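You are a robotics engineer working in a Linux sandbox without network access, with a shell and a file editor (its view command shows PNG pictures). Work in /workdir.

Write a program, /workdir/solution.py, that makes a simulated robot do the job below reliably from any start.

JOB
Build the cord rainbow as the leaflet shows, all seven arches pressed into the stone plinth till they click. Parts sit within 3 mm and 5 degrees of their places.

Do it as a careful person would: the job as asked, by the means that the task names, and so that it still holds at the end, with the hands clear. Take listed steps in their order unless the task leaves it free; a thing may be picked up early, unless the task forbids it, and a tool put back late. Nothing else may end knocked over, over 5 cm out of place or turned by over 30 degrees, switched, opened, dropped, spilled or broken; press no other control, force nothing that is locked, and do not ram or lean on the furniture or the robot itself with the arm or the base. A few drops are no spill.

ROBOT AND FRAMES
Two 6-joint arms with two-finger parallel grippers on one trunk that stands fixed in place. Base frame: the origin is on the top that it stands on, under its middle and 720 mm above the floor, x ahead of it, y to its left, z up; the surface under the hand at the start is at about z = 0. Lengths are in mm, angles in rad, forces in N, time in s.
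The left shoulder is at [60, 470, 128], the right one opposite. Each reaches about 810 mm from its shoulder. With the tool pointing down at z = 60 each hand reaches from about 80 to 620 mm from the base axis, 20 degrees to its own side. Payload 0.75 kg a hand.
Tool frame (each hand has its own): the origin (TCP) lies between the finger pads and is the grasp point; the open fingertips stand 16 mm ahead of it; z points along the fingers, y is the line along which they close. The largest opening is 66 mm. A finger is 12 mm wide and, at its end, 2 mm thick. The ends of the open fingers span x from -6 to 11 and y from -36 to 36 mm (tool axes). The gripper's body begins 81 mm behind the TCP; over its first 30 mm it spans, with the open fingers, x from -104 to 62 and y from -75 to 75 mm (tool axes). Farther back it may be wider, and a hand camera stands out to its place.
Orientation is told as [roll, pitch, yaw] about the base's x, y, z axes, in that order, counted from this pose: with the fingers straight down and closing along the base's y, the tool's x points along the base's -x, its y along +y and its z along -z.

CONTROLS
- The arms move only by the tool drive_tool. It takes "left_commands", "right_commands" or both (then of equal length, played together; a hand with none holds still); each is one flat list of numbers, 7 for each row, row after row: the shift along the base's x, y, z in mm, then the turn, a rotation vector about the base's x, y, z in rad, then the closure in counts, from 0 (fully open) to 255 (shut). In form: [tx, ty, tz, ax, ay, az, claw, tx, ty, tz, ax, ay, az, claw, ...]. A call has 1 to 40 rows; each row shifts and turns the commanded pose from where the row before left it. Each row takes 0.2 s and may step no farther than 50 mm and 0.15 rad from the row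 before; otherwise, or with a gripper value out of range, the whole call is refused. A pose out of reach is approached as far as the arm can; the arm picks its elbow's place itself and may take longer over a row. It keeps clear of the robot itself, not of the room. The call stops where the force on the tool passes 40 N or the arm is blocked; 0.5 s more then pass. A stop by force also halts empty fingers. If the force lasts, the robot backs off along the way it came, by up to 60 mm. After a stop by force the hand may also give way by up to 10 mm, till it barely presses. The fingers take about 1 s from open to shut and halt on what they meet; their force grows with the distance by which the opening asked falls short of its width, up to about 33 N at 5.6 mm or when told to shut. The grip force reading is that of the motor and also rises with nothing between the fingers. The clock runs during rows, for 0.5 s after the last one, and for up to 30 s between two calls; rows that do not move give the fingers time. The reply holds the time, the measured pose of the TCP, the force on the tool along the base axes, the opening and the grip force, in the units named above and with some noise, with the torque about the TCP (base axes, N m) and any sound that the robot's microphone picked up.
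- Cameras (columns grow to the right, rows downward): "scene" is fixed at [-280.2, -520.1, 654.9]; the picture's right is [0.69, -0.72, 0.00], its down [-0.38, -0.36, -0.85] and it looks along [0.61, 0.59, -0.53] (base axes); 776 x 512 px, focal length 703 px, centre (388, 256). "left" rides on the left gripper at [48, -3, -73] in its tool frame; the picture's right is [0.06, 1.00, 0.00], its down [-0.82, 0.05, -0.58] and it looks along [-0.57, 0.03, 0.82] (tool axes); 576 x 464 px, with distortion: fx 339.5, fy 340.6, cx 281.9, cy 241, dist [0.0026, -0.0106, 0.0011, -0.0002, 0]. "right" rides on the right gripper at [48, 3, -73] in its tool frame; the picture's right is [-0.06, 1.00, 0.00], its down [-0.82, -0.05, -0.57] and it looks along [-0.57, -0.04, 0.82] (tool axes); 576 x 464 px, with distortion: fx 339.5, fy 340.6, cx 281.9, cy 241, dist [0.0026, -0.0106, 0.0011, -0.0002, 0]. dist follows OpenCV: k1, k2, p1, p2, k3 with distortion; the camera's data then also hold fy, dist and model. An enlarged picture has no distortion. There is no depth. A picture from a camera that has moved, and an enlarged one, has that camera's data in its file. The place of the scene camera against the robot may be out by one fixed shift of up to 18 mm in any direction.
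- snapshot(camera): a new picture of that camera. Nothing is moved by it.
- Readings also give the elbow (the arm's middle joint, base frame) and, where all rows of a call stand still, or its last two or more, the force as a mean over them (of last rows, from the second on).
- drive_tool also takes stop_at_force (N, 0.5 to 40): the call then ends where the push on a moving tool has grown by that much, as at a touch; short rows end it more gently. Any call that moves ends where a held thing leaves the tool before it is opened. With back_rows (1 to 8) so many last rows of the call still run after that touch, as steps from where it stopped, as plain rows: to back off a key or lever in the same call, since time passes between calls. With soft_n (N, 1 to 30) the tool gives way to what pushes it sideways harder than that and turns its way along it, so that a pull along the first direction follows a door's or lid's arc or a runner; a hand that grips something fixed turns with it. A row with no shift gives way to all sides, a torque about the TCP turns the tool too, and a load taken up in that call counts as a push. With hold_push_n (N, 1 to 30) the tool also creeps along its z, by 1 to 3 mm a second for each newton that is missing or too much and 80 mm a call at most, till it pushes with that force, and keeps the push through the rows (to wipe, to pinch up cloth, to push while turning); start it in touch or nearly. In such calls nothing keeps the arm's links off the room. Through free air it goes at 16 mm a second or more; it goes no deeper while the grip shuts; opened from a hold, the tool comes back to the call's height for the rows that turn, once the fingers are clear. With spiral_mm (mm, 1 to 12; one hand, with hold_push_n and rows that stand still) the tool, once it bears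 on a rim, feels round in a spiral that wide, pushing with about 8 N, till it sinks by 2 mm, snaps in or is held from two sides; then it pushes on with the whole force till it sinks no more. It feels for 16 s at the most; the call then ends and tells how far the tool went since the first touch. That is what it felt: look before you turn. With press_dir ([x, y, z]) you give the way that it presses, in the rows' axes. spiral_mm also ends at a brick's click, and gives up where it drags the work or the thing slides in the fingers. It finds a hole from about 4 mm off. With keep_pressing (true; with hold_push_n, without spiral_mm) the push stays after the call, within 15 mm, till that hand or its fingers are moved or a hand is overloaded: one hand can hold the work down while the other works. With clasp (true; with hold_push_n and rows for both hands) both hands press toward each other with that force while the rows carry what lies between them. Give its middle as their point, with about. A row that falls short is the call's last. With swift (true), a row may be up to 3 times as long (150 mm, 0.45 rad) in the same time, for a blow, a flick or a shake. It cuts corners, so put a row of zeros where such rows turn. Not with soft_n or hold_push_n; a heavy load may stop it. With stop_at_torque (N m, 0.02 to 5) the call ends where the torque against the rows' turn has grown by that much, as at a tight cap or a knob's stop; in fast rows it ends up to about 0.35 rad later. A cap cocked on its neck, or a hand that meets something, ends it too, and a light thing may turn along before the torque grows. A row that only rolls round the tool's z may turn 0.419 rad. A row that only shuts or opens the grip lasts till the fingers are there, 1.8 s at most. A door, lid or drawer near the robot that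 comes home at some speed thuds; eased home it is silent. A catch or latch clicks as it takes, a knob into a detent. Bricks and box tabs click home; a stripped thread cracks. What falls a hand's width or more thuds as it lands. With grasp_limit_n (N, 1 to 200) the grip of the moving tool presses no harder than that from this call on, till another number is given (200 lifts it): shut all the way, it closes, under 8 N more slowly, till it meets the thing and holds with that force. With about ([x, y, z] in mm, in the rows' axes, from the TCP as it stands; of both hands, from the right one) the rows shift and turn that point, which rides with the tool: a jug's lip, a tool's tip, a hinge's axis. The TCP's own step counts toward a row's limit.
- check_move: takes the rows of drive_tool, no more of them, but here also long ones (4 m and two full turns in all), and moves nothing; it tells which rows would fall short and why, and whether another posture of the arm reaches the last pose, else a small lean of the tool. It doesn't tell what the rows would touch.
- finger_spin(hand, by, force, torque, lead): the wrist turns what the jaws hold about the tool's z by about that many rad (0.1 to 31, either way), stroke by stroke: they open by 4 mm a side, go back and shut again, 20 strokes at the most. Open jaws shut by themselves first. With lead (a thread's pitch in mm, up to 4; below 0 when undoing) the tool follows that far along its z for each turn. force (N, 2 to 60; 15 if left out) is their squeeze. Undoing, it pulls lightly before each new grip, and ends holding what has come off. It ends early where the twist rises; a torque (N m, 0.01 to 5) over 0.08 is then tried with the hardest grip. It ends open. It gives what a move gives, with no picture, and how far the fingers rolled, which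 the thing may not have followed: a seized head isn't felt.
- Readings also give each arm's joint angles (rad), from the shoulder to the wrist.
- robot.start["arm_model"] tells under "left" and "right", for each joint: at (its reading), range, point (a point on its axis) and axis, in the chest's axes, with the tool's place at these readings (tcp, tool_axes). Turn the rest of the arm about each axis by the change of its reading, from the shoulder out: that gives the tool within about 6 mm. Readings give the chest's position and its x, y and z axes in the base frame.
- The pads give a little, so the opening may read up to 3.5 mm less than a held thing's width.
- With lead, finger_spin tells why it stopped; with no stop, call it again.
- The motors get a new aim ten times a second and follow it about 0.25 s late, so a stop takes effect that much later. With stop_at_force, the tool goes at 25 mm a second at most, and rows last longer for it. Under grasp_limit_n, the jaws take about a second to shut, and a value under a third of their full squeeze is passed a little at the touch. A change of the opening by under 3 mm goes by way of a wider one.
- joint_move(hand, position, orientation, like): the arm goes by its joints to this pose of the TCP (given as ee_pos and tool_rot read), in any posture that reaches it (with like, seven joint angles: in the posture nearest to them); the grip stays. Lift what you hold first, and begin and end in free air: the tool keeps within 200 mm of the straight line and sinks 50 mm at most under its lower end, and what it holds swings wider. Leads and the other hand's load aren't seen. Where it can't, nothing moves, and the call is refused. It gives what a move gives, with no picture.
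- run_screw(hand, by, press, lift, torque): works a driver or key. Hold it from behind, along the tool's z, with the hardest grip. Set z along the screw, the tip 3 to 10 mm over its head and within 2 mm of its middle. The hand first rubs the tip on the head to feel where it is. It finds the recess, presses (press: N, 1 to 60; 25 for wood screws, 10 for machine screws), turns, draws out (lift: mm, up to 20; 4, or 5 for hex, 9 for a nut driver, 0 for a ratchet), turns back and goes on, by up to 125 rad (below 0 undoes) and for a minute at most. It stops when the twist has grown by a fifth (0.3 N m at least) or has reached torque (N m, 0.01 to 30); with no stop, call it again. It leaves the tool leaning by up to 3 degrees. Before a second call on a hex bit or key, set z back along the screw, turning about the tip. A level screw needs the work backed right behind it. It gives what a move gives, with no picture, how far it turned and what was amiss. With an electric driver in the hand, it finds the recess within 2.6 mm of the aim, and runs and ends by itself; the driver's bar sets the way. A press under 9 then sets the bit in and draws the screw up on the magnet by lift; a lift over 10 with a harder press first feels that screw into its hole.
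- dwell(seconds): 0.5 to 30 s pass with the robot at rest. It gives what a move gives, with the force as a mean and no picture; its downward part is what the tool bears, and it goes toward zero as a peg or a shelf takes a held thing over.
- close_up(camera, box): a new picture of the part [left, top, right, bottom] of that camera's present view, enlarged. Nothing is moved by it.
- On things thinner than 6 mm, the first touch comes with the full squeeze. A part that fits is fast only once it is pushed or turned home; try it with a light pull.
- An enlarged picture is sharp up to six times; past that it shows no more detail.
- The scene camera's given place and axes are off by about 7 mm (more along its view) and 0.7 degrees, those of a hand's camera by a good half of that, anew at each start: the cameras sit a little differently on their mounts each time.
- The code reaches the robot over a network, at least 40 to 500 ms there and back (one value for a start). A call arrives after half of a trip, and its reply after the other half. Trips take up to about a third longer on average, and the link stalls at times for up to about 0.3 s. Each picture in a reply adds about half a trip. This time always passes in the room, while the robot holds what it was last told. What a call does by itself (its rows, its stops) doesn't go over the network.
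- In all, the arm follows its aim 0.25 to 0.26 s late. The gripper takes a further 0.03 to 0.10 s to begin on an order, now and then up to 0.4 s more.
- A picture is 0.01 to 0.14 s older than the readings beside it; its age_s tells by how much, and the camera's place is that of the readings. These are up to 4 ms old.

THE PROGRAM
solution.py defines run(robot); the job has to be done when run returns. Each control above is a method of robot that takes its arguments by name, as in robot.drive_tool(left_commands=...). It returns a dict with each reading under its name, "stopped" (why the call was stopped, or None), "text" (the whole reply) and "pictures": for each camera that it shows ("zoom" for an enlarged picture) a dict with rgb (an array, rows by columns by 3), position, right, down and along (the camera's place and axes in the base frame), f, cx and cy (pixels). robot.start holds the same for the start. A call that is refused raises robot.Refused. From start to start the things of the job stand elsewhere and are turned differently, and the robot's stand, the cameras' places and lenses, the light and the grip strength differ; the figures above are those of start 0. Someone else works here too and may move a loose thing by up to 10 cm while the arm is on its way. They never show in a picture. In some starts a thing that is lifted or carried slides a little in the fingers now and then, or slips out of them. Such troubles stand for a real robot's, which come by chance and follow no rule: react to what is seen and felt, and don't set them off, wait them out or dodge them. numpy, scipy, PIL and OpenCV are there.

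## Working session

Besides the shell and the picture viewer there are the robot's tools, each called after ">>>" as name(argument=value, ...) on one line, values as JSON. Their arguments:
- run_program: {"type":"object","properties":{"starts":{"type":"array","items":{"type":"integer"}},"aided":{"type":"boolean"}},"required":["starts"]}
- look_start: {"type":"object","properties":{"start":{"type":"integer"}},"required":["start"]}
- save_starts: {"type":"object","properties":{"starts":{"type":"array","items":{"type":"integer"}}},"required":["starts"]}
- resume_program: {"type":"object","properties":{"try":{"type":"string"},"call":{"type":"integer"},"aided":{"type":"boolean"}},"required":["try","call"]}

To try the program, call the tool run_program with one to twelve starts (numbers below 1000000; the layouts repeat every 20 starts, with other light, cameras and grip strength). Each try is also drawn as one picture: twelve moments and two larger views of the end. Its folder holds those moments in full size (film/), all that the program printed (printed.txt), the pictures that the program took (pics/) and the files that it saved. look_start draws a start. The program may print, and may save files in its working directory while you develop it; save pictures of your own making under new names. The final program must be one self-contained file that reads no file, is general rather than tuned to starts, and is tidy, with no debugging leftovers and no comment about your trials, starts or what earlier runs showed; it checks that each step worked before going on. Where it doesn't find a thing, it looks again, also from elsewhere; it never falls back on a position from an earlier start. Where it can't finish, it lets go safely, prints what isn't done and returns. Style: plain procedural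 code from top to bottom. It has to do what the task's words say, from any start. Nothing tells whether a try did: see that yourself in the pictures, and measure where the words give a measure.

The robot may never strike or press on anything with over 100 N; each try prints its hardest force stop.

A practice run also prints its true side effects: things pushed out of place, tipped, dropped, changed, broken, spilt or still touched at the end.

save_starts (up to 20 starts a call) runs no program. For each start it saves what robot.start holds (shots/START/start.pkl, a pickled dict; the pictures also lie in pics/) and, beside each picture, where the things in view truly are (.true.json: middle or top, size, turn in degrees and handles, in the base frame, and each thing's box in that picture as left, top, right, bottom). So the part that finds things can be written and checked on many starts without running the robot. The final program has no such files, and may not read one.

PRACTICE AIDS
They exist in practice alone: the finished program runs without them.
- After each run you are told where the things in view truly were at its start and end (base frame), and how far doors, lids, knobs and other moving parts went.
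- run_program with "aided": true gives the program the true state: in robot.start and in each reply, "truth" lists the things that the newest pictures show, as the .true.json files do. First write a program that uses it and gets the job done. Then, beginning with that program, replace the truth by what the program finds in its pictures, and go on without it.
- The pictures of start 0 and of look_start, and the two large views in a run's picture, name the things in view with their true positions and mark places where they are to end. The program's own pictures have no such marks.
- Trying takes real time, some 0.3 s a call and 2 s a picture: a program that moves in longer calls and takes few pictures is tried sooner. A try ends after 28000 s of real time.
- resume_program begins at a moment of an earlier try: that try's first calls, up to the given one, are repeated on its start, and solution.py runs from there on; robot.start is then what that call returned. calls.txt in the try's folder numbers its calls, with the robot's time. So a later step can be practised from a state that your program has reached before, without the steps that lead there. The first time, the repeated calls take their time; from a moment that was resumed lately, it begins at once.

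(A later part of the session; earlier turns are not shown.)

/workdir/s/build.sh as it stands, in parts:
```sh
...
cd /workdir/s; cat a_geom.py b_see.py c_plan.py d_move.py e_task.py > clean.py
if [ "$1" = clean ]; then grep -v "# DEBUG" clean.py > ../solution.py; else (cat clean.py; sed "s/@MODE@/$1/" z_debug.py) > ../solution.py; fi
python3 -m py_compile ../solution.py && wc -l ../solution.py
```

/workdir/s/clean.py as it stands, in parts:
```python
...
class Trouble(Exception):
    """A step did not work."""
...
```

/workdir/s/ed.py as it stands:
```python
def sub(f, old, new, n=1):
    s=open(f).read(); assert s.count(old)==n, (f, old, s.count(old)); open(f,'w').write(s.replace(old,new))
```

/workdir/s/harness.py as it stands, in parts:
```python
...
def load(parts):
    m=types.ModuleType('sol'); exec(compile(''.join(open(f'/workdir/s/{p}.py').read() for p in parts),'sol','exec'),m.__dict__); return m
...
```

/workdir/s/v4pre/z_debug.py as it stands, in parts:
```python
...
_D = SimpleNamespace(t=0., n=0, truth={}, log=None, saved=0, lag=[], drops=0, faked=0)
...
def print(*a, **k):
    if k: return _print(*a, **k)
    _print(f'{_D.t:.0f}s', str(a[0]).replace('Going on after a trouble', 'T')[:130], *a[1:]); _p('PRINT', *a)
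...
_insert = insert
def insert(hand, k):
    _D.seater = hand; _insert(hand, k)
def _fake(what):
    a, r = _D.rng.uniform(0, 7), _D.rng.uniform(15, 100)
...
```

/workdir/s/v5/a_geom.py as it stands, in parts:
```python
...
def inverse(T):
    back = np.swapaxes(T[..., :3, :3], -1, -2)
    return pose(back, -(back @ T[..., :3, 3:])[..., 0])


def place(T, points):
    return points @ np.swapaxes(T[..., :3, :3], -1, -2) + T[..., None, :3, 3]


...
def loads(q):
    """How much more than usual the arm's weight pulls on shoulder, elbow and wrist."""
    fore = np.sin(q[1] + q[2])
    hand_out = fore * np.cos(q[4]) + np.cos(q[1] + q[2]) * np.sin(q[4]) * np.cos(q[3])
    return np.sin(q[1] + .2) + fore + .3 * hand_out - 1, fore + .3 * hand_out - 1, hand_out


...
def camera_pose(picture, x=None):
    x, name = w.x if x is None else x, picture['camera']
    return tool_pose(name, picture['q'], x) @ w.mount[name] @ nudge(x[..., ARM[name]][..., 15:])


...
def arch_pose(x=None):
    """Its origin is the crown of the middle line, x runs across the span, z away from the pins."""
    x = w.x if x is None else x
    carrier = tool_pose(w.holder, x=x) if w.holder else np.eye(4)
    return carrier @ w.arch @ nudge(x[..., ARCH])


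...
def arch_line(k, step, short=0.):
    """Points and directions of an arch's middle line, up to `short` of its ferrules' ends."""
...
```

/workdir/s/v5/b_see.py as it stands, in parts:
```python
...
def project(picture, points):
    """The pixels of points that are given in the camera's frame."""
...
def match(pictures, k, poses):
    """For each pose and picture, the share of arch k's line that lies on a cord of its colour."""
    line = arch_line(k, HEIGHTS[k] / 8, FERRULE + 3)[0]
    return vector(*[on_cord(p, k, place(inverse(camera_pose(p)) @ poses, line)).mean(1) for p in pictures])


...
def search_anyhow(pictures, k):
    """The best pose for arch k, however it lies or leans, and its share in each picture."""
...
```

```bash
cd /workdir/s; cat > e10.py <<'EOF'
from ed import sub
sub('z_debug.py','''    _D.seater = hand; _insert(hand, k)
''','''    if 'quit' in _MODE and k == _D.move_at[0] % 4: raise Trouble('forced')
    _D.seater = hand; _insert(hand, k)
_keep_at = keep_at
def keep_at(step, attempts):
    return _keep_at(step, 2 if 'quit' in _MODE else attempts)
''')
EOF
python e10.py; ./build.sh quit; cat build.sh; cat clean.py
```

```text
1803 ../solution.py
#!/bin/bash
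cd /workdir/s; cat a_geom.py b_see.py c_plan.py d_move.py e_task.py > clean.py
if [ "$1" = clean ]; then grep -v "# DEBUG" clean.py > ../solution.py; else (cat clean.py; sed "s/@MODE@/$1/" z_debug.py) > ../solution.py; fi
python3 -m py_compile ../solution.py && wc -l ../solution.py
"""Builds the cord rainbow: seven arches, smallest first, from their racks into the stone plinth.

The arms' readings are some millimetres and degrees off, so one Kalman filter holds the errors of
both arms and their cameras together with the poses of the plinth and of the arch being worked on.
It is fed with the edges of the plinth and the middle lines of the cords. One hand carries an
arch while the camera of the other hand measures it against the holes. The catches are listened
to: where a click is missing, the arches are pressed again. An arch that has slipped out or has been
moved is searched for, taken up as it lies and passed from hand to hand till it is held by its crown.
Lengths are in mm, angles in rad, poses are 4 x 4 matrices in the base frame.
"""
import re
from types import SimpleNamespace

import cv2
import numpy as np
from scipy.ndimage import gaussian_filter1d, map_coordinates, uniform_filter1d
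from scipy.spatial import cKDTree
from scipy.spatial.distance import cdist
from scipy.spatial.transform import Rotation

# ---------------------------------------------------------------- the kit

NAMES = ('purple', 'blue', 'teal', 'green', 'yellow', 'orange', 'red')  # the leaflet's order
# hue and its tolerance in degrees, least saturation
COLOURS = ((284, 42, .28), (218, 19, .38), (177, 20, .38), (105, 32, .25),
           (43, 10, .58), (23.5, 9, .58), (1, 12, .52))
STONE = np.array([1.04, 1., .92])   # the plinth's colour in white light
RADII = 20. + 14 * np.arange(7)     # of the arches' middle lines
HEIGHTS = RADII + 30                # of an arch's crown over the ends of its ferrules
HOLES = np.r_[-RADII[::-1], RADII]  # along the plinth
CORD, FERRULE, PIN, HOLE = 6., 7., 15., 3.1
PLINTH_HALF, PLINTH_TOP, RACK_TOP = (125., 36.), 34., 22.
SLOT_HALF = (120., 22.)             # the piece of a rack that one arch stands on

# ---------------------------------------------------------------- the robot

HANDS = ('left', 'right')
OTHER = {'left': 'right', 'right': 'left'}
DOWN = np.diag([-1., 1., -1., 1.])
UPPER_ARM, FOREARM, HAND, FINGERTIP = (59.55, 0., 300.), 300., 200., 16.
JOINT_RANGE = np.array([[-2.4, -1.6, .5, -2.2, .3, -2.9], [2.4, 1.1, 2.9, 2.2, 2.1, 2.9]])
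JOINT_STOPS = np.array([[-3., -1.8, .28, -3., .05, -3.04], [3., 1.21, 3.09, 3., 2.19, 3.04]])
LEVERS = np.array([500., 500., 400., 200., 250., 120.])  # mm that the hand moves per rad
# a joint's command minus its reading as it turns down and up, and what the shoulder's load adds
PLAY = np.array([[-2, -27, -15, -3.5, -4.5, -4], [3, .5, 1.5, 4.5, 4, 4]]) / 1000
LOAD_PLAY = np.array([[0, -26, 0, 0, 0, 0], [0, -7, 0, 0, 0, 0]]) / 1000

# ---------------------------------------------------------------- the filter's state

# for each arm: 6 joint offsets, 3 sags, 3 shifts of its foot, 3 of its gripper, 6 for its camera
ARM = {'left': slice(0, 21), 'right': slice(21, 42)}
PLINTH, ARCH, SHAKE = slice(42, 48), slice(48, 54), slice(54, 60)
ARM_DOUBT = ([.015, .02, .02, .035, .04, .04] + [.006] * 3 + [2.5] * 3 + [.8] * 3
             + [2.5, 2.5, 5.5] + [.007] * 3)
STANDING = np.array([1, 1, .01, .0001, .0001, .02])  # how a thing on the table can be off, per mm

w = SimpleNamespace()  # all that is known of the robot and the room


class Trouble(Exception):
    """A step did not work."""


# ---------------------------------------------------------------- poses (all take stacks too)

def pose(rotation, position):
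    rotation, position = np.asarray(rotation, float), np.asarray(position, float)
    T = np.zeros(np.broadcast_shapes(rotation.shape[:-2], position.shape[:-1]) + (4, 4))
    T[..., :3, :3], T[..., :3, 3], T[..., 3, 3] = rotation, position, 1
    return T


def vector(*parts):
    return np.stack(np.broadcast_arrays(*parts), -1).astype(float)


def shift(x=0, y=0, z=0):
    return pose(np.eye(3), vector(x, y, z))


def turn(axis, angle):
    i, j = {'x': (1, 2), 'y': (2, 0), 'z': (0, 1)}[axis]
    T = shift(np.zeros(np.shape(angle)))
    T[..., i, i] = T[..., j, j] = np.cos(angle)
    T[..., j, i], T[..., i, j] = np.sin(angle), -np.sin(angle)
    return T


def nudge(d):
    """The pose given by a shift and a rotation vector."""
    rotation = Rotation.from_rotvec(d[..., 3:].reshape(-1, 3)).as_matrix()
    return pose(rotation.reshape(d.shape[:-1] + (3, 3)), d[..., :3])


def difference(A, B):
    """The shift and the rotation vector, in base axes, that lead from pose A to pose B."""
    return np.r_[B[:3, 3] - A[:3, 3], Rotation.from_matrix(B[:3, :3] @ A[:3, :3].T).as_rotvec()]


def inverse(T):
    back = np.swapaxes(T[..., :3, :3], -1, -2)
    return pose(back, -(back @ T[..., :3, 3:])[..., 0])


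def place(T, points):
    return points @ np.swapaxes(T[..., :3, :3], -1, -2) + T[..., None, :3, 3]


def length(v):
    return np.linalg.norm(v, axis=-1)


def unit(v):
    return v / np.maximum(length(v), 1e-9)[..., None]


def grid(*ranges):
    return [g.ravel() for g in np.meshgrid(*ranges)]


# ---------------------------------------------------------------- kinematics

def links(hand, q):
    """The poses of upper arm, forearm and tool."""
    upper = shift(*w.shoulder[hand]) @ turn('z', q[..., 0]) @ turn('y', q[..., 1])
    fore = upper @ shift(*UPPER_ARM) @ turn('y', q[..., 2])
    wrist = turn('z', q[..., 3]) @ turn('y', q[..., 4]) @ turn('z', q[..., 5])
    return upper, fore, fore @ shift(z=FOREARM) @ wrist @ shift(z=HAND)


def joints(hand, T):
    """The joint angles for a pose of the tool; out of reach, the elbow comes out straight."""
    d = T[..., :3, 3] - HAND * T[..., :3, 2] - w.shoulder[hand]
    upper, span = length(UPPER_ARM), length(d)
    waist = np.arctan2(d[..., 1], d[..., 0])
    slope = np.arctan2(length(d[..., :2]), d[..., 2])
    near, far = (np.arccos(np.clip((a * a + span ** 2 - b * b) / (2 * a * span), -1, 1))
                 for a, b in ((upper, FOREARM), (FOREARM, upper)))
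    shoulder = slope - near - np.arctan2(UPPER_ARM[0], UPPER_ARM[2])
    M = turn('y', -slope - far) @ turn('z', -waist) @ T
    return vector(waist, shoulder, slope + far - shoulder, np.arctan2(M[..., 1, 2], M[..., 0, 2]),
                  np.arccos(np.clip(M[..., 2, 2], -1, 1)), np.arctan2(M[..., 2, 1], -M[..., 2, 0]))


def room_in_joints(q):
    return np.minimum(q - JOINT_RANGE[0], JOINT_RANGE[1] - q).min(-1)


def loads(q):
    """How much more than usual the arm's weight pulls on shoulder, elbow and wrist."""
    fore = np.sin(q[1] + q[2])
    hand_out = fore * np.cos(q[4]) + np.cos(q[1] + q[2]) * np.sin(q[4]) * np.cos(q[3])
    return np.sin(q[1] + .2) + fore + .3 * hand_out - 1, fore + .3 * hand_out - 1, hand_out


def joint_errors(hand, q, x):
    """What the true joint angles have more than the readings q."""
    errors = x[..., ARM[hand]]
    return errors[..., :6] + (errors[..., 6:9] * loads(q)) @ np.eye(6)[[1, 2, 4]]


def tool_pose(hand, q=None, x=None):
    """Where the tool truly is at the readings q."""
    q, x = w.q[hand] if q is None else q, w.x if x is None else x
    foot, gripper = (pose(np.eye(3), x[..., ARM[hand]][..., i:i + 3]) for i in (9, 12))
    return foot @ links(hand, q + joint_errors(hand, q, x))[2] @ gripper


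def true_joints(hand):
    return joints(hand, tool_pose(hand))


def readings_for(hand, T):
    """The readings at which the tool truly has the pose T."""
    errors = w.x[ARM[hand]]
    q = joints(hand, shift(*-errors[9:12]) @ T @ shift(*-errors[12:15]))
    return q - joint_errors(hand, q - errors[:6], w.x)


def camera_pose(picture, x=None):
    x, name = w.x if x is None else x, picture['camera']
    return tool_pose(name, picture['q'], x) @ w.mount[name] @ nudge(x[..., ARM[name]][..., 15:])


def plinth_pose(x=None):
    """Its origin is the middle of its top, x runs along the holes."""
    return w.plinth @ nudge((w.x if x is None else x)[..., PLINTH])


def arch_pose(x=None):
    """Its origin is the crown of the middle line, x runs across the span, z away from the pins."""
    x = w.x if x is None else x
    carrier = tool_pose(w.holder, x=x) if w.holder else np.eye(4)
    return carrier @ w.arch @ nudge(x[..., ARCH])


def seat_pose(k, x=None):
    return plinth_pose(x) @ shift(z=HEIGHTS[k])


# ---------------------------------------------------------------- shapes, as rows of x, y, z, radius

def arch_line(k, step, short=0.):
    """Points and directions of an arch's middle line, up to `short` of its ferrules' ends."""
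    half = RADII[k] * (np.pi / 2 - 1) + HEIGHTS[k] - short
    s = np.linspace(-half, half, 2 * int(half / step) + 1)
    a = np.clip(s / RADII[k], -np.pi / 2, np.pi / 2)
    points = vector(RADII[k] * np.sin(a), 0, RADII[k] * (np.cos(a) - 1 + abs(a)) - abs(s))
    return points, vector(np.cos(a), 0, -np.sin(a))


def pin_tips(k):
    return vector([-RADII[k], RADII[k]], 0, -HEIGHTS[k] - PIN)


def plinth_edges():
    """Points and directions of the top's outline and of the empty holes' rims, and which are rims."""
    (long, wide), t, s = PLINTH_HALF, np.linspace(-.94, .94, 30), np.linspace(-.85, .85, 10)
    points, directions = [], []
    for side in (-1, 1):
        points += [vector(t * long, side * wide, 0), vector(side * long, s * wide, 0)]
        directions += [vector(0 * t - side, 0, 0), vector(0, 0 * s + side, 0)]
    hole, a = grid(HOLES[abs(HOLES) > RADII[0] + 14 * w.seated - 7], np.arange(8) * np.pi / 4)
    points.append(vector(hole + HOLE * np.cos(a), HOLE * np.sin(a), 0))
    directions.append(vector(-np.sin(a), np.cos(a), 0))
    points = np.vstack(points)
    return points, np.vstack(directions), np.arange(len(points)) >= len(points) - len(a)


def finger_edges(width):
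    """Points and directions of the fingertips' outline, as their own camera sees it."""
    starts = np.array([(12, 8, 1), (8.8, 0, 16), (-1.1, 0, 16)]) + (0, width / 2, 0)
    ends = np.array([(8.8, 2, 16), (-1.1, 0, 16), (-3.6, 0, 1)]) + (0, width / 2, 0)
    points = (starts + np.linspace(.2, .85, 8)[:, None, None] * (ends - starts)).reshape(-1, 3)
    directions = np.tile(unit(ends - starts), (8, 1))
    return np.vstack([points, points * (1, -1, 1)]), np.vstack([directions, directions * (-1, 1, -1)])


def balls_at(T, balls):
    centres = place(T, balls[:, :3])
    return np.concatenate([centres, np.broadcast_to(balls[:, 3:], centres.shape[:-1] + (1,))], -1)


def arch_balls(k):
    line = arch_line(k, 7, 3)[0]
    return np.vstack([np.c_[line, np.full(len(line), CORD)], np.c_[pin_tips(k) + (0, 0, 3), (3, 3)]])


def gripper_balls(width):
    up, across, side = grid((1, 6, 12, 19, 27, 36, 47, 60, 74, 87), (-1, 0, 1), (-1, 1))
    radius = 1 + .205 * np.minimum(up, 63)
    half = np.minimum(6 + .3 * up, 25) - radius
    fingers = vector(across * half, side * (width / 2 + radius), FINGERTIP - up, radius)
    x, out, side = grid((-7, 7), (32, 42), (-1, 1))
    knuckles = vector(x, side * (width / 2 + out), -84, 10)
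    x, y = grid((-12, 12), np.linspace(-63, 63, 8))
    body = [(0, 0, -125, 32), (0, 0, -165, 32), (0, 0, -200, 40), (52, 0, -80, 12),
            (-50, 0, -125, 20), (-82, 12, -120, 27), (-82, -12, -120, 27)]
    return np.vstack([fingers, knuckles, vector(x, y, -94, 14), body])


def arm_balls(hand, q, width, load=()):
    """The arm at the true joint angles q; load are the balls of what it holds, in the tool's frame."""
    upper, fore, tool = links(hand, q)
    return np.concatenate([
        balls_at(tool, np.vstack([gripper_balls(width), np.reshape(load, (-1, 4))])),
        balls_at(fore, vector(0, 0, np.linspace(0, 255, 7), 36)),
        balls_at(upper, vector(0, 0, np.linspace(140, 300, 4), 45))], -2)


def held_balls(hand):
    if w.holder != hand:
        return np.zeros((0, 4))
    return balls_at(w.arch @ nudge(w.x[ARCH]), arch_balls(w.k))


def present_balls(hand):
    return arm_balls(hand, true_joints(hand), w.width[hand])


def standing_balls(skip=None):
    """The arches that are in no hand, and the trunk."""
    poses = {**w.loose, **{k: seat_pose(k) for k in range(w.seated)}}
    z = np.arange(30, 500, 50)
    trunk = vector(-.3 * np.maximum(z - 80, 0), 0, z, 55)
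    return np.vstack([trunk] + [balls_at(T, arch_balls(k)) for k, T in poses.items() if k != skip])


def plinth_balls():
    if w.plinth is None:
        return np.zeros((0, 4))
    x, y = grid(np.linspace(-112, 112, 11), (-23, 0, 23))
    return balls_at(plinth_pose(), vector(x, y, -15, 18))


def over_ground(balls):
    """For each stack of balls, its least distance from the table, the racks and the plinth."""
    distance = balls[..., 2]
    for top, half in [(plinth_pose(), PLINTH_HALF)] + [(T, SLOT_HALF) for T in w.slots.values()]:
        points = place(inverse(top), balls[..., :3])
        beyond = np.concatenate([abs(points[..., :2]) - half, points[..., 2:]], -1)
        distance = np.minimum(distance, length(np.maximum(beyond, 0)) + np.minimum(beyond.max(-1), 0))
    return (distance - balls[..., 3]).min(-1)


def hidden(eye, points, balls, behind_too=False):
    """Which points a ball covers, seen from the eye."""
    centres, rays = balls[:, :3] - eye, points - eye
    along = unit(rays) @ centres.T
    covers = (centres ** 2).sum(1) - along ** 2 < balls[:, 3] ** 2
    in_front = behind_too | (along < length(rays)[:, None])
    return (covers & in_front & (along > 15)).any(1)


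# ---------------------------------------------------------------- pictures

def project(picture, points):
    """The pixels of points that are given in the camera's frame."""
    depth = np.maximum(points[..., 2], 1)
    x, y = points[..., 0] / depth, points[..., 1] / depth
    if 'dist' in picture:
        k1, k2, p1, p2, k3 = picture['dist']
        r = np.minimum(x * x + y * y, 2)
        gain = 1 + r * (k1 + r * (k2 + r * k3))
        x, y = (x * gain + 2 * p1 * x * y + p2 * (r + 2 * x * x),
                y * gain + p1 * (r + 2 * y * y) + 2 * p2 * x * y)
    return vector(picture['f'] * x + picture['cx'], picture.get('fy', picture['f']) * y + picture['cy']) - .5


def rays(picture, pixels):
    """The directions of pixels, in the camera's frame."""
    K = np.array([[picture['f'], 0, picture['cx'] - .5],
                  [0, picture.get('fy', picture['f']), picture['cy'] - .5], [0, 0, 1]])
    if not len(pixels):
        return np.zeros((0, 3))
    xy = cv2.undistortPoints(np.array(pixels, float).reshape(-1, 1, 2), K,
                             np.array(picture.get('dist', np.zeros(5)), float))[:, 0]
    return np.c_[xy, np.ones(len(xy))]


def on_level(picture, pixels, z):
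    """The points at height z that these pixels show."""
    camera = camera_pose(picture)
    directions = rays(picture, pixels) @ camera[:3, :3].T
    return camera[:3, 3] + directions * ((z - camera[2, 3]) / np.minimum(directions[:, 2:], -.01))
< truncated lines 351-1243 >
...(w.holder, shift(240, .15 * w.shoulder[w.holder][1], 290) @ DOWN))
    for _ in range(4):
        eyes = [camera_pose(picture)[:3, 3] for picture in pictures]
        look_from(hand, arch_points(k, arch_pose()), (280, 430), (-.2, 1.3), eyes, arch_pose())
        pictures.append(take(hand))
    before = w.arch @ nudge(w.x[ARCH])
    if not locate(pictures, k) or length(cord_between_fingers(k, w.arch @ nudge(w.x[ARCH]))) > 15:
        w.arch = before
        forget(ARCH, [3, 1.5, 3, .08, .05, .03])
        raise Trouble(f'the held {NAMES[k]} arch could not be made out')


# ---------------------------------------------------------------- taking an arch

def arch_points(k, T):
    return place(T, arch_line(k, HEIGHTS[k] / 7)[0])


def cord_between_fingers(k, held):
    """The way from the middle of the pads to the cord, for the arch at `held` in the tool's frame."""
    line = place(held, arch_line(k, 1)[0]) - (TIP_MIDDLE, 0, FINGERTIP - 6)
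    return line[length(line).argmin()]


def lose(k, what):
    w.lost = w.loose.pop(k)[:2, 3]
    raise Trouble(f'the {NAMES[k]} arch {what}')


def measure_arch(picture):
    """Measures the arch being worked on, also if it is somewhat off. Returns whether that worked."""
    if not track(picture, ['arch']):
        return True
    if not w.holder:
        return False
    spread = np.array([8, 1, 5, .15, .25, .04])
    T, share = best_match([picture], w.k, np.repeat(arch_pose()[None], 25, 0), spread)
    if share[0] < .4:
        return False
    w.arch = inverse(tool_pose(w.holder)) @ T
    forget(ARCH, [3, 1.5, 3, .08, .05, .03])
    return not track(picture, ['arch'])


def choose_grasp(k, hands):
    """By the crown if that has room, else by a side."""
    cost, hand, grip = plan_grasp(k, w.loose[k], {hand: crown_grips(hand, k) for hand in hands})
    if cost > HAND_OVER_COST:
        by_side = plan_grasp(k, w.loose[k], dict.fromkeys(hands, side_grips(k)))
        if by_side[0] + HAND_OVER_COST < cost:
            cost, hand, grip = by_side
    if hand is None:
        raise Trouble(f'no hand can take the {NAMES[k]} arch as it lies')
    return hand, grip


def grasp(hand, grip):
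    """Closes the hand on the arch, measuring it on the way. Returns whether the hand holds it."""
    open_to(hand, PICK_WIDTH)
    above = clear_of(hand, arch_pose() @ grip, -(arch_pose() @ grip)[:3, 2], 40)
    go(hand, joints(hand, above))
    settle(hand, above, 2.5, 3)
    for back, tolerance in ((18, 1.5), (0, 1.2)):
        if track(take(hand), ['near arch']):
            break
        settle(hand, arch_pose() @ grip @ shift(z=-back), tolerance)
    else:
        open_to(hand, 0)
        if holds(hand):
            return True
        open_to(hand, PICK_WIDTH)
    straight(hand, above)
    return False


def take_hold(hand, k):
    """From now on the arch rides with this hand, its cord midway between the fingers."""
    held = inverse(tool_pose(hand)) @ arch_pose()
    held[1, 3] -= cord_between_fingers(k, held)[1]
    w.holder, w.arch = hand, held @ turn('z', np.pi * seating_strain(hand, k, inverse(held)).argmin())
    forget(ARCH, [1.5, 1, 1.5, .04, .03, .02])


def back_off(hand):
    straight(hand, clear_of(hand, tool_pose(hand), -tool_pose(hand)[:3, 2], 35), learn=False)


def pick(k):
    """Takes arch k from wherever it is and lifts it clear."""
    if k not in w.loose:
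        search_table(k)
    hand = choose_grasp(k, HANDS)[0]
    upright = abs(w.loose[k][2, 2]) > .97
    park(OTHER[hand])
    w.arch, eyes = w.loose[k], []
    forget(ARCH, [3, 3, .5, .02, .005, .06] if upright else [2, 2, 2, .03, .03, .03])
    for _ in range(2):
        look_from(hand, arch_points(k, w.arch), (220, 340), (.7, 1.2), eyes, w.arch)
        eyes.append(tool_pose(hand)[:3, 3])
        if not track(take(hand), ['arch']):
            break
    else:
        lose(k, 'is not where it was')
    w.loose[k] = arch_pose()
    grip = choose_grasp(k, [hand])[1]
    w.tried.append((w.loose[k] @ grip)[:3, 3])
    if not grasp(hand, grip):
        lose(k, 'was missed')
    w.tried = []
    take_hold(hand, k)
    del w.loose[k]
    way = way_out(hand, k)
    straight(hand, shift(*(PIN + 5) * way) @ tool_pose(hand), 4, learn=False)
    straight(hand, clear_of(hand, tool_pose(hand), way, 12 if upright else 80))
    if not upright:
        find_held(k)


def fit_to_seat(k):
    """Whether the hand has the arch by its crown, in a way that lets it be seated."""
    grip = inverse(w.arch @ nudge(w.x[ARCH]))
    by_crown = length(grip[:3, 3]) < 25 and grip[2, 2] < -.6
    return by_crown and np.isfinite(seating_strain(w.holder, k, grip)[0, 0])


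def hand_over(k):
    """The other hand takes the arch: by its crown if that hand reaches the seat, else by a side."""
    giver, taker = w.holder, OTHER[w.holder]
    plan = plan_hand_over(*crown_grips(taker, k)) or plan_hand_over(*side_grips(k))
    if not plan:
        raise Trouble(f'the {NAMES[k]} arch cannot be handed over')
    posture, grip = plan
    park(taker)
    go(giver, posture)
    loosen(ARCH, [1, 1, 1, .04, .04, .04])
    eyes = []
    while len(eyes) < 2:
        look_from(taker, arch_points(k, arch_pose()), (200, 340), (-.2, 1.3), eyes, arch_pose())
        eyes.append(tool_pose(taker)[:3, 3])
        if not measure_arch(take(taker)):
            raise Trouble(f'the held {NAMES[k]} arch could not be measured')
    if not grasp(taker, grip):
        raise Trouble(f'the {taker} hand missed the {NAMES[k]} arch')
    take_hold(taker, k)
    open_to(giver, PICK_WIDTH)
    straight(giver, tool_pose(giver) @ shift(z=-50), learn=False)
    park(giver)


# ---------------------------------------------------------------- seating an arch

def over_seat(k, height):
    """The tool's pose that has the held arch this high above its seat."""
    return shift(z=height) @ seat_pose(k) @ inverse(w.arch @ nudge(w.x[ARCH]))


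def pins_off(k):
    """How far the worse pin is beside its hole, and the heights of both over the plinth."""
    tips = place(inverse(plinth_pose()) @ arch_pose(), pin_tips(k))
    return length((tips - pin_tips(k))[:, :2]).max(), tips[:, 2]


def pins_are_in(k, depth):
    off, heights = pins_off(k)
    return off < 2.5 and heights.max() < -depth


def watch(hand, k, unlike=()):
    """Sends the free hand to where it sees the plinth and the arch over it."""
    points = [plinth_points()[::2]] + [arch_points(k, shift(z=z) @ seat_pose(k)) for z in (PIN, HOVER[k])]
    coming = [arm_balls(hand, joints(hand, over_seat(k, z)), 12) for z in (0, HOVER[k])]
    look_from(OTHER[hand], np.vstack(points), (300, 480), (.4, .9), unlike, plinth_pose(), np.vstack(coming))


def check_plinth(hand):
    picture = take(hand)
    if track(picture, plinth_parts()) and not spot_plinth(picture):
        find_plinth([hand])


def check_held(hand, k):
    """Measures the held arch against the plinth. Returns whether both were as they were thought to be."""
    loosen(ARCH, [.3] * 3 + [.004] * 3)
    picture = take(OTHER[hand], np.vstack([plinth_points(), arch_points(k, arch_pose())]))
    if not track(picture, plinth_parts() + ['arch']):
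        return True
    if track(picture, plinth_parts()):
        check_plinth(OTHER[hand])
    else:
        measure_arch(picture)
    return False


def measure_held(hand, k):
    """Measures the held arch from two sides, and from the hand that holds it."""
    agreeing = 0
    for _ in range(6):
        agreeing = agreeing + 1 if check_held(hand, k) else 0
        if agreeing == 2:
            track(take(hand), ['near arch'])
            return
        watch(hand, k, [tool_pose(OTHER[hand])[:3, 3]])
    raise Trouble(f'the held {NAMES[k]} arch could not be measured')


def lower_pins(hand, k):
    """Steers the pins into their holes from just above. Returns whether both went in."""
    for number in range(10):
        off, heights = pins_off(k)
        if heights.min() < 3.5 and off < .6 + .06 * number or pins_are_in(k, 2.5):
            break
        straight(hand, over_seat(k, PIN + max(heights.mean() - 3, min(heights.mean(), 2))), 2)
    for depth in (3, 5, 7):
        straight(hand, over_seat(k, PIN - depth), 1.5, learn=False)
        off, heights = pins_off(k)
        if off > 2.5 or heights.max() < -2.5 or heights.max() > 1.5 and bears(hand):
            break
    return pins_are_in(k, 2.5)


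def press(hand, seated, clicks):
    """Pushes the tool down past the pose `seated`, harder each time, till the count of arches
    clicked in has come up to `clicks`. Returns whether it has."""
    aside = np.zeros(2)
    for depth in (3, 7, 12, 17):
        straight(hand, shift(*aside, -depth) @ seated, 3, learn=False)
        drift = tool_pose(hand)[:3, 3] - seated[:3, 3]
        if w.clicks >= clicks or drift[2] < -3 or length(w.force[hand]) > FIRM:
            break
        aside -= drift[:2] / 2
    return w.clicks >= clicks


def insert(hand, k):
    """Brings the held arch into its holes and presses it down."""
    watch(hand, k)
    check_plinth(OTHER[hand])
    go(hand, joints(hand, over_seat(k, HOVER[k])))
    measure_held(hand, k)
    for _ in range(5):
        if not fit_to_seat(k):
            raise Trouble(f'the {NAMES[k]} arch has turned in the fingers')
        settle(hand, over_seat(k, max(pins_off(k)[1].mean(), 8) + PIN), 2, 3)
        straight(hand, over_seat(k, PIN + 8))
        if check_held(hand, k):
            clicks = w.clicks + 1
            if lower_pins(hand, k):
                if press(hand, over_seat(k, 0), clicks) or check_held(hand, k) and pins_are_in(k, 8):
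                    return
            straight(hand, over_seat(k, PIN + 10), 3)
        measure_held(hand, k)
    raise Trouble(f'the pins of the {NAMES[k]} arch did not go in')


def let_go(hand, width):
    """Opens while still pressing, since the slightest pull undoes the catch."""
    w.loose[w.k], w.holder = arch_pose(), None
    open_to(hand, width)
    back_off(hand)


def height_over_seat(hand, k):
    """How far the higher leg of arch k stands over its seat; infinite if it isn't seen in its holes."""
    points, eyes = np.vstack([plinth_points(), arch_points(k, seat_pose(k))]), []
    for _ in range(3):
        w.arch = seat_pose(k)
        forget(ARCH, [.3, .3, 4, .008, .03, .005])
        if not track(take(hand, points), ['plinth', 'arch']):
            return pins_off(k)[1].max() + PIN
        eyes.append(tool_pose(hand)[:3, 3])
        look_from(hand, points, (280, 450), (.4, .9), eyes, plinth_pose())
        check_plinth(hand)
    return np.inf


def check_seated(hand, k):
    """Makes sure that the arch just let go stands low in its holes."""
    if height_over_seat(OTHER[hand], k) > (2 if w.clicks > k else 5):
        lose(k, 'is not in its seat')
    del w.loose[k]
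    w.seated = k + 1


def press_home():
    """If a click is missing, presses the seated arches again. To get at one, the fingers reach down
    on both sides of the larger ones and slide along them with a light grip."""
    hand, tools = plan_pressing()
    if w.clicks >= w.seated or hand is None:
        return
    above = shift(z=40) @ tools[0]
    park(OTHER[hand])
    open_to(hand, CLEAR_WIDTH)
    go(hand, joints(hand, above))
    settle(hand, above, 1.5)
    for tool in 2 * [*tools, *tools[-2::-1]]:
        if w.clicks < w.seated:
            settle(hand, tool, 1)
            open_to(hand, 2 * CORD - 2)
            press(hand, tool, w.seated)
            open_to(hand, CLEAR_WIDTH)
    straight(hand, above)
    back_off(hand)


# ---------------------------------------------------------------- the job

def survey():
    """Finds the plinth, calibrates both arms on it and finds the arches."""
    park('right')
    find_plinth(HANDS)
    w.plinth = plinth_pose()
    forget(slice(0, 48), np.r_[ARM_DOUBT, ARM_DOUBT, 25 * STANDING])  # one glimpse is not to be built on
    find_arches(range(7), calibrate('left') + calibrate('right'))


def build():
    """Seats the next arch, from wherever it is now."""
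    k = w.k = w.seated
    if w.holder:
        find_held(k)
    else:
        pick(k)
    for _ in range(3):
        if not fit_to_seat(k):
            hand_over(k)
    hand = w.holder
    insert(hand, k)
    let_go(hand, CLEAR_WIDTH)
    check_seated(hand, k)


def free_hands():
    """Opens and draws back each empty hand that a trouble has left close to something."""
    for hand in HANDS:
        if hand != w.holder and clearance(hand, true_joints(hand), obstacles(hand), 0)[0] < MARGIN / 2:
            open_to(hand, max(w.width[hand], PICK_WIDTH))
            back_off(hand)


def keep_at(step, attempts):
    """Does a step; after a trouble, it begins again from the state that this has left."""
    for attempt in range(attempts):
        try:
            if attempt:
                free_hands()
            return step()
        except Trouble as trouble:
            if attempt == attempts - 1:
                raise
            print(f'Going on after a trouble: {trouble}.')


def put_back(hand, k):
    """Lowers a held arch onto the rack that it came from and lets it go there."""
    upright = w.slots[k] @ shift(z=HEIGHTS[k]) @ turn('z', np.array([0, np.pi]))
    tools = upright @ inverse(w.arch @ nudge(w.x[ARCH]))
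    tool = tools[strain(hand, tools).argmin()]
    go(hand, joints(hand, clear_of(hand, tool, (0, 0, 1), 35)))
    settle(hand, shift(z=PIN + 4) @ tool, 1)
    straight(hand, shift(z=PIN - 8) @ tool, 2, learn=False)
    let_go(hand, PICK_WIDTH)


def set_up(robot):
    start = robot.start
    w.robot, w.lens, w.random = robot, start['pictures'], np.random.default_rng(1)
    chest = np.array(start['chest position'])
    w.shoulder = {hand: chest + start['arm_model'][hand]['point'][1] for hand in HANDS}
    w.mount = {hand: inverse(read_pose(start, hand)) @ stated_pose(w.lens[hand]) for hand in HANDS}
    w.q, w.width, w.force, w.posture, w.clicks = {}, {}, {}, {}, 0
    note(start)
    w.aim, w.play, w.claw = dict(w.q), dict.fromkeys(HANDS, np.zeros((2, 6))), dict.fromkeys(HANDS, 0)
    w.balance = dict.fromkeys(HANDS, np.ones(3))
    w.x, w.cov = np.zeros(60), np.diag(np.square(2 * ARM_DOUBT + [1] * 18))
    w.plinth, w.arch, w.holder, w.k, w.seated = None, np.eye(4), None, 0, 0
    w.loose, w.slots, w.lost, w.tried = {}, {}, None, []


def run(robot):
    set_up(robot)
    try:
        for hand in HANDS:
            anchor(hand)
        keep_at(survey, 4)
        for _ in NAMES:
            keep_at(build, 12)
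            keep_at(press_home, 3)
        if w.clicks < len(NAMES):
            print(f'All arches stand in their holes, but only {w.clicks} were heard to click in.')
    except Trouble as trouble:
        print(f'Not done: {trouble}. Not seated: {", ".join(NAMES[w.seated:])}.')
    for hand in HANDS:
        try:
            if w.holder == hand:
                put_back(hand, w.k)
            park(hand)
        except Trouble as trouble:
            print(f'The {hand} hand stays where it is: {trouble}.')
```

>>> run_program(starts=[118,20,33,11], aided=true)

```text
start 118: the program ran to its end; ended at 254 s after 134 calls; force stops 0; side effects: none; picture: runs/027_start118/film.png
truly, at the start (base frame, mm): stone plinth middle [295.0, -11.0, 17.0], turned -113.0 degrees; purple cord arch middle [303.0, 204.0, 43.0], turned -4.0 degrees; blue cord arch middle [336.0, -284.0, 50.0], turned 10.0 degrees; teal cord arch middle [299.0, 161.0, 57.0], turned -4.0 degrees; green cord arch middle [329.0, -240.0, 64.0], turned 10.0 degrees; yellow cord arch middle [309.0, 292.0, 71.0], turned -4.0 degrees; orange cord arch middle [321.0, -197.0, 78.0], turned 10.0 degrees; red cord arch middle [306.0, 248.0, 85.0], turned -4.0 degrees; arch rack middle [304.0, 226.0, 11.0], turned -94.0 degrees; arch rack middle [329.0, -240.0, 11.0], turned -80.0 degrees; spacer bead middle [260.0, -530.0, 8.0], turned 90.0 degrees; small fringe tier middle [410.0, -500.0, 18.0], turned -159.0 degrees; rainbow leaflet middle [610.0, -55.0, 133.0], turned -85.0 degrees; spacer bead middle [320.0, -565.0, 8.0], turned 90.0 degrees; spacer bead middle [255.0, -610.0, 8.0], turned 90.0 degrees; spacer bead middle [320.0, -650.0, 8.0], turned 90.0 degrees
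truly, at the end (base frame, mm): stone plinth middle [295.0, -11.0, 17.0], turned -113.0 degrees; purple cord arch middle [295.0, -11.0, 55.0], turned -113.0 degrees; blue cord arch middle [295.0, -11.0, 62.0], turned 67.0 degrees; teal cord arch middle [305.0, 159.0, 65.0], turned -3.0 degrees; green cord arch middle [329.0, -240.0, 64.0], turned 10.0 degrees; yellow cord arch middle [309.0, 292.0, 71.0], turned -4.0 degrees; orange cord arch middle [321.0, -197.0, 78.0], turned 10.0 degrees; red cord arch middle [306.0, 248.0, 85.0], turned -4.0 degrees; spacer bead middle [260.0, -530.0, 8.0], turned 90.0 degrees; spacer bead middle [320.0, -565.0, 8.0], turned 90.0 degrees; small fringe tier middle [410.0, -500.0, 18.0], turned -159.0 degrees; spacer bead middle [255.0, -610.0, 8.0], turned 90.0 degrees; arch rack middle [329.0, -240.0, 11.0], turned -80.0 degrees; arch rack middle [304.0, 226.0, 11.0], turned -94.0 degrees; spacer bead middle [320.0, -650.0, 8.0], turned 90.0 degrees; large fringe tier middle [440.0, -630.0, 22.0], turned 127.0 degrees
212s T: forced.
236s Not done: forced. Not seated: teal, green, yellow, orange, red.
END t=254 calls=134 cpu=15 seated=2 clicks=2

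start 20: the program ran to its end; ended at 145 s after 60 calls; force stops 0; side effects: none; picture: runs/027_start20/film.png
truly, at the start (base frame, mm): stone plinth middle [223.0, -3.0, 17.0], turned -168.0 degrees; purple cord arch middle [242.0, 185.0, 43.0], turned 20.0 degrees; blue cord arch middle [327.0, -243.0, 50.0], turned 39.0 degrees; teal cord arch middle [257.0, 143.0, 57.0], turned 20.0 degrees; green cord arch middle [300.0, -209.0, 64.0], turned 39.0 degrees; yellow cord arch middle [212.0, 267.0, 71.0], turned 20.0 degrees; orange cord arch middle [272.0, -175.0, 78.0], turned 39.0 degrees; red cord arch middle [227.0, 226.0, 85.0], turned 20.0 degrees; arch rack middle [300.0, -209.0, 11.0], turned -51.0 degrees; arch rack middle [235.0, 205.0, 11.0], turned -70.0 degrees; small fringe tier middle [360.0, -450.0, 18.0], turned -159.0 degrees; spacer bead middle [210.0, -480.0, 8.0], turned 90.0 degrees; spacer bead middle [270.0, -515.0, 8.0], turned 90.0 degrees; rainbow leaflet middle [573.0, 145.0, 133.0], turned -93.0 degrees; spacer bead middle [205.0, -560.0, 8.0], turned 90.0 degrees; large fringe tier middle [390.0, -580.0, 22.0], turned 127.0 degrees
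truly, at the end (base frame, mm): stone plinth middle [223.0, -3.0, 17.0], turned -168.0 degrees; purple cord arch middle [243.0, 185.0, 43.0], turned -160.0 degrees; blue cord arch middle [327.0, -243.0, 50.0], turned 39.0 degrees; teal cord arch middle [257.0, 143.0, 57.0], turned 20.0 degrees; green cord arch middle [300.0, -209.0, 64.0], turned 39.0 degrees; yellow cord arch middle [212.0, 268.0, 71.0], turned 20.0 degrees; orange cord arch middle [272.0, -175.0, 78.0], turned 39.0 degrees; red cord arch middle [225.0, 232.0, 85.0], turned 20.0 degrees; spacer bead middle [210.0, -480.0, 8.0], turned 90.0 degrees; spacer bead middle [270.0, -515.0, 8.0], turned 90.0 degrees; small fringe tier middle [360.0, -450.0, 18.0], turned -159.0 degrees; spacer bead middle [205.0, -560.0, 8.0], turned 90.0 degrees; spacer bead middle [270.0, -600.0, 8.0], turned 90.0 degrees; large fringe tier middle [390.0, -580.0, 22.0], turned 127.0 degrees; arch rack middle [235.0, 205.0, 11.0], turned -70.0 degrees; arch rack middle [300.0, -209.0, 11.0], turned -51.0 degrees
92s T: forced.
118s Not done: forced. Not seated: purple, blue, teal, green, yellow, orange, red.
END t=145 calls=60 cpu=8 seated=0 clicks=0

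start 33: the program ran to its end; ended at 162 s after 62 calls; force stops 0; side effects: none; picture: runs/027_start33/film.png
truly, at the start (base frame, mm): stone plinth middle [255.0, 83.0, 17.0], turned -170.0 degrees; purple cord arch middle [317.0, 306.0, 43.0], turned -10.0 degrees; blue cord arch middle [243.0, -119.0, 50.0], turned 4.0 degrees; teal cord arch middle [309.0, 263.0, 57.0], turned -10.0 degrees; green cord arch middle [241.0, -75.0, 64.0], turned 4.0 degrees; yellow cord arch middle [333.0, 393.0, 71.0], turned -10.0 degrees; orange cord arch middle [238.0, -31.0, 78.0], turned 4.0 degrees; red cord arch middle [325.0, 350.0, 85.0], turned -10.0 degrees; arch rack middle [241.0, -75.0, 11.0], turned -86.0 degrees; rainbow leaflet middle [527.0, -14.0, 133.0], turned -82.0 degrees; arch rack middle [321.0, 328.0, 11.0], turned -100.0 degrees; small fringe tier middle [360.0, -450.0, 18.0], turned -159.0 degrees
truly, at the end (base frame, mm): stone plinth middle [255.0, 83.0, 17.0], turned -170.0 degrees; purple cord arch middle [309.0, 305.0, 53.0], turned -18.0 degrees; blue cord arch middle [243.0, -119.0, 50.0], turned 4.0 degrees; teal cord arch middle [309.0, 263.0, 57.0], turned -10.0 degrees; green cord arch middle [241.0, -75.0, 64.0], turned 4.0 degrees; yellow cord arch middle [333.0, 393.0, 71.0], turned -10.0 degrees; orange cord arch middle [238.0, -31.0, 78.0], turned 4.0 degrees; red cord arch middle [325.0, 350.0, 85.0], turned -10.0 degrees; spacer bead middle [210.0, -480.0, 8.0], turned 90.0 degrees; spacer bead middle [270.0, -515.0, 8.0], turned 90.0 degrees; small fringe tier middle [360.0, -450.0, 18.0], turned -159.0 degrees; arch rack middle [321.0, 328.0, 11.0], turned -100.0 degrees; spacer bead middle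 [205.0, -560.0, 8.0], turned 90.0 degrees; spacer bead middle [270.0, -600.0, 8.0], turned 90.0 degrees; large fringe tier middle [390.0, -580.0, 22.0], turned 127.0 degrees; tree leaflet middle [579.0, -490.0, 133.0], turned -90.0 degrees
106s T: forced.
134s Not done: the held purple arch could not be made out. Not seated: purple, blue, teal, green, yellow, orange, red.
END t=162 calls=62 cpu=8 seated=0 clicks=0

start 11: the program ran to its end; ended at 260 s after 110 calls; force stops 0; side effects: none; picture: runs/027_start11/film.png
truly, at the start (base frame, mm): stone plinth middle [216.0, 251.0, 17.0], turned -15.0 degrees; purple cord arch middle [323.0, 472.0, 43.0], turned -4.0 degrees; blue cord arch middle [291.0, -96.0, 50.0], turned 3.0 degrees; teal cord arch middle [320.0, 428.0, 57.0], turned -4.0 degrees; green cord arch middle [288.0, -52.0, 64.0], turned 3.0 degrees; yellow cord arch middle [328.0, 560.0, 71.0], turned -4.0 degrees; orange cord arch middle [286.0, -8.0, 78.0], turned 3.0 degrees; red cord arch middle [325.0, 516.0, 85.0], turned -4.0 degrees; arch rack middle [288.0, -52.0, 11.0], turned -87.0 degrees; rainbow leaflet middle [604.0, 230.0, 133.0], turned -91.0 degrees; small fringe tier middle [410.0, -300.0, 18.0], turned -159.0 degrees; arch rack middle [324.0, 494.0, 11.0], turned -94.0 degrees; tree leaflet middle [629.0, -340.0, 133.0], turned -90.0 degrees; large fringe tier middle [440.0, -430.0, 22.0], turned 127.0 degrees
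truly, at the end (base frame, mm): stone plinth middle [216.0, 251.0, 17.0], turned -15.0 degrees; purple cord arch middle [216.0, 251.0, 55.0], turned -15.0 degrees; blue cord arch middle [290.0, -95.0, 50.0], turned 3.0 degrees; teal cord arch middle [320.0, 428.0, 57.0], turned -4.0 degrees; green cord arch middle [288.0, -51.0, 64.0], turned 2.0 degrees; yellow cord arch middle [328.0, 560.0, 71.0], turned -4.0 degrees; orange cord arch middle [286.0, -7.0, 78.0], turned 2.0 degrees; red cord arch middle [325.0, 516.0, 85.0], turned -4.0 degrees; spacer bead middle [255.0, -410.0, 8.0], turned 90.0 degrees; spacer bead middle [320.0, -450.0, 8.0], turned 90.0 degrees; arch rack middle [324.0, 494.0, 11.0], turned -94.0 degrees; spacer bead middle [320.0, -365.0, 8.0], turned 90.0 degrees; spacer bead middle [260.0, -330.0, 8.0], turned 90.0 degrees; tree stand middle [325.0, -600.0, 23.0], turned -90.0 degrees; large fringe tier middle [440.0, -430.0, 22.0], turned 127.0 degrees; small fringe tier middle [410.0, -300.0, 18.0], turned -159.0 degrees
203s T: forced.
231s Not done: forced. Not seated: blue, teal, green, yellow, orange, red.
END t=260 calls=110 cpu=13 seated=1 clicks=1
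```

```bash
cd /workdir/runs; grep -n -A28 "> pick 0" 027_start33/log.txt | cut -c1-200 | tail -22; grep -n -A14 "forced" 027_start33/log.txt | cut -c1-220; ls 027_start33; grep "TRUTH CH" 027_start20/log.txt; grep -n -A12 put_back 027_start118/log.txt | cut -c1-200
```

```text
62-  86.8 #36 > grasp left
63-  90.0 #37 open l 22.0 -> 22.2 0.1 shifted [ 0.1 -0.5  0.6]
64-  94.7 #38 go l [319.3 297.7 142.9] err [-0.1  0.1  1.4] 0.3deg w 22.2
65-  94.7 #39 track l  ok near arch:14/14/14 sur0 dtips [ 0.  -0.1  0.  -0.  -0.2  0. ]
66-  97.4 #40 straight l 43.2 err [ 0.5 -0.8 -0.4] 0.2deg  F [1.7, -3.6, 6.5] w 22.2
67-  97.4 #41 track l  ok near arch:13/13/13 sur0 dtips [ 0. -0. -0.  0. -0. -0.]
68-  99.5 #42 straight l 17.7 err [-0.3  0.4  0.1] 0.2deg  F [1.6, -1.9, 5.9] w 22.2
69- 101.1 #43 open l 0 -> 10.9 26.7 shifted [0.2 0.4 0.9]
70- 101.1 #43 < grasp True
71- 101.1 #43 > way_out left 0
72- 101.1 #43 < way_out [-0. -0.  1.]
73- 103.1 #44 straight l 20.0 err [ 0.3 -0.2  0.3] 0.2deg  F [-1.9, 0.9, -9.1] w 11.0
74- 105.8 #45 straight l 62.0 err [-0.4 -0.9 -0. ] 0.5deg  F [-0.5, 0.9, -9.0] w 11.0
75- 105.8 #45 > insert left 0
76- 105.8 #45 PRINT Going on after a trouble: forced.
77- 105.8 #45 > find_held 0
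78- 110.7 #46 go l [240.3  70.1 289.5] err [ 0.3 -0.4 -0.5] 0.3deg w 11.0
79- 116.5 #47 go r [ 323.6 -250.2  324.3] err [0.4 0.2 0.6] 0.4deg w 66.0
80- 121.5 #49 go r [ 107.  -158.6  460.4] err [-0.1 -0.2  0.1] 0.4deg w 66.0
81- 126.5 #51 go r [ 94.  -80.  228.5] err [-1.  -0.1  0.4] 0.4deg w 66.0
82- 133.8 #53 go r [361.  -85.9 417.9] err [-0.7  0.5  0.7] 0.2deg w 66.0
83- 133.8 #54 > locate 0
76: 105.8 #45 PRINT Going on after a trouble: forced.
77- 105.8 #45 > find_held 0
78- 110.7 #46 go l [240.3  70.1 289.5] err [ 0.3 -0.4 -0.5] 0.3deg w 11.0
79- 116.5 #47 go r [ 323.6 -250.2  324.3] err [0.4 0.2 0.6] 0.4deg w 66.0
80- 121.5 #49 go r [ 107.  -158.6  460.4] err [-0.1 -0.2  0.1] 0.4deg w 66.0
81- 126.5 #51 go r [ 94.  -80.  228.5] err [-1.  -0.1  0.4] 0.4deg w 66.0
82- 133.8 #53 go r [361.  -85.9 417.9] err [-0.7  0.5  0.7] 0.2deg w 66.0
83- 133.8 #54 > locate 0
84- 133.8 #54 search_anyhow [99. 93. 86. 94.] [217.6  58.2 264.9] tilt 136 truth [234.  63. 252.  -1.   9.]
85- 133.8 #54 track r  ok arch:24/29/29 legs 3/6,4/6 sur1 dtips [ 1.1 -1.3  0.   1.1 -1.3  0. ] held [ 25.4 -12.7  45.5] [ 0. -0. -0.]
86- 133.8 #54 track r  ok arch:28/29/29 legs 5/6,6/6 sur1 dtips [-0.7  3.4  0.2 -0.7  3.4  0.2] held [ 25.4 -12.7  45.5] [ 0. -0. -0.]
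87- 133.8 #54 track r  ok arch:28/29/29 legs 6/6,5/6 sur1 dtips [-0.1  0.1  0.2 -0.1  0.2  0.2] held [ 25.4 -12.7  45.5] [ 0. -0.  0.]
88- 133.8 #54 track r  ok arch:26/26/29 legs 5/6,4/6 sur1 dtips [-0.4 -0.6 -0.1 -0.4 -0.6 -0.1] held [ 25.4 -12.7  45.5] [ 0. -0.  0.]
89- 133.8 #54 < locate True
90- 133.8 #54 PRINT Not done: the held purple arch could not be made out. Not seated: purple, blue, teal, green, yellow, orange, red.
bad_18_1.pkl
bad_18_1.png
calls.txt
film
film.png
lag.pkl
log.txt
lying_54.pkl
pics
printed.txt
solution.py
 125.0 #55 TRUTH CHANGE red cord arch [227. 226.  85.  20.   0.] -> [226. 228.  85.  20.   2.]
 133.0 #57 TRUTH CHANGE purple cord arch [ 243.  183.   57. -158.    3.] -> [ 243.  185.   43. -160.    0.]
 136.1 #58 TRUTH CHANGE red cord arch [226. 228.  85.  20.   2.] -> [225. 232.  85.  20.   5.]
212: 236.2 #127 > put_back left 2
213- 239.4 #128 go l [300.8 162.6 141. ] err [ 2.   1.9 -2. ] 0.3deg w 10.8
214- 240.5 #129 straight l 14.3 err [-0.7  0.3 -0.5] 0.1deg  F [1.5, -1.3, 6.0] w 10.8
215- 242.5 #130 straight l 11.5 err [ 3.8 -0.5  6.3] 1.2deg  F [4.7, -4.1, 13.0] w 10.8
216- 242.5 #130 > let_go left
217- 243.8 #131 TRUTH CHANGE teal cord arch [301. 159.  70.  -3.   3.] -> [305. 159.  65.  -3.   8.]
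218- 243.8 #131 open l 22.0 -> 22.2 0.0 shifted [ 3.7 -0.4  6.2]
219- 243.8 #131 > back_off left
220- 245.6 #132 straight l 35.0 err [-1.2 -0.1  1. ] 0.3deg  F [0.6, 0.2, -7.9] w 22.2
221- 248.8 #133 go l [250.9 432.2 332.1] err [ 0.9 -0.3  2.1] 0.4deg w 22.2
222- 253.8 #134 go r [ 250.6 -431.5  331.5] err [0.6 0.8 1.5] 0.4deg w 65.0
```

```bash
cd /workdir/s; cat > t33.py <<'EOF'
from harness import *
import cv2
m=load(['a_geom','b_see','c_plan','d_move','e_task']); w=m.w
st,pics,k,tr=pickle.load(open(sys.argv[1],'rb'))
vars(w).update(pickle.loads(st))
T0=m.arch_pose()
T,sh=m.search_anyhow(pics,k); print(sh, m.match(pics,k,T0[None]), T[:3,3], T0[:3,3], tr)
ims=[]
for p in pics:
    im=np.ascontiguousarray(p['rgb'][...,::-1]); s=4
    c=m.project(p,m.place(m.inverse(m.camera_pose(p))@T0,np.array([[0,0,-25.]])))[0].astype(int)
    x0,y0=np.clip(c-50,0,(476,364)); crop=cv2.resize(im[y0:y0+100,x0:x0+100],None,fx=s,fy=s)
    for TT,col in ((T,(0,255,255)),(T0,(0,255,0))):
        for q in m.project(p,m.place(m.inverse(m.camera_pose(p))@TT,m.arch_line(k,4)[0])): cv2.circle(crop,(int((q[0]-x0+.5)*s),int((q[1]-y0+.5)*s)),2,col,-1)
    ims.append(crop)
cv2.imwrite('/workdir/o.png',np.hstack(ims))
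EOF
python t33.py ../runs/027_start33/lying_54.pkl
```

```text
[0.99 0.93 0.86 0.94] [[0.69 0.72 0.68 0.33]] [214.71  56.15 243.75] [237.62  68.73 279.71] [234.  63. 252.  -1.   9.]
```

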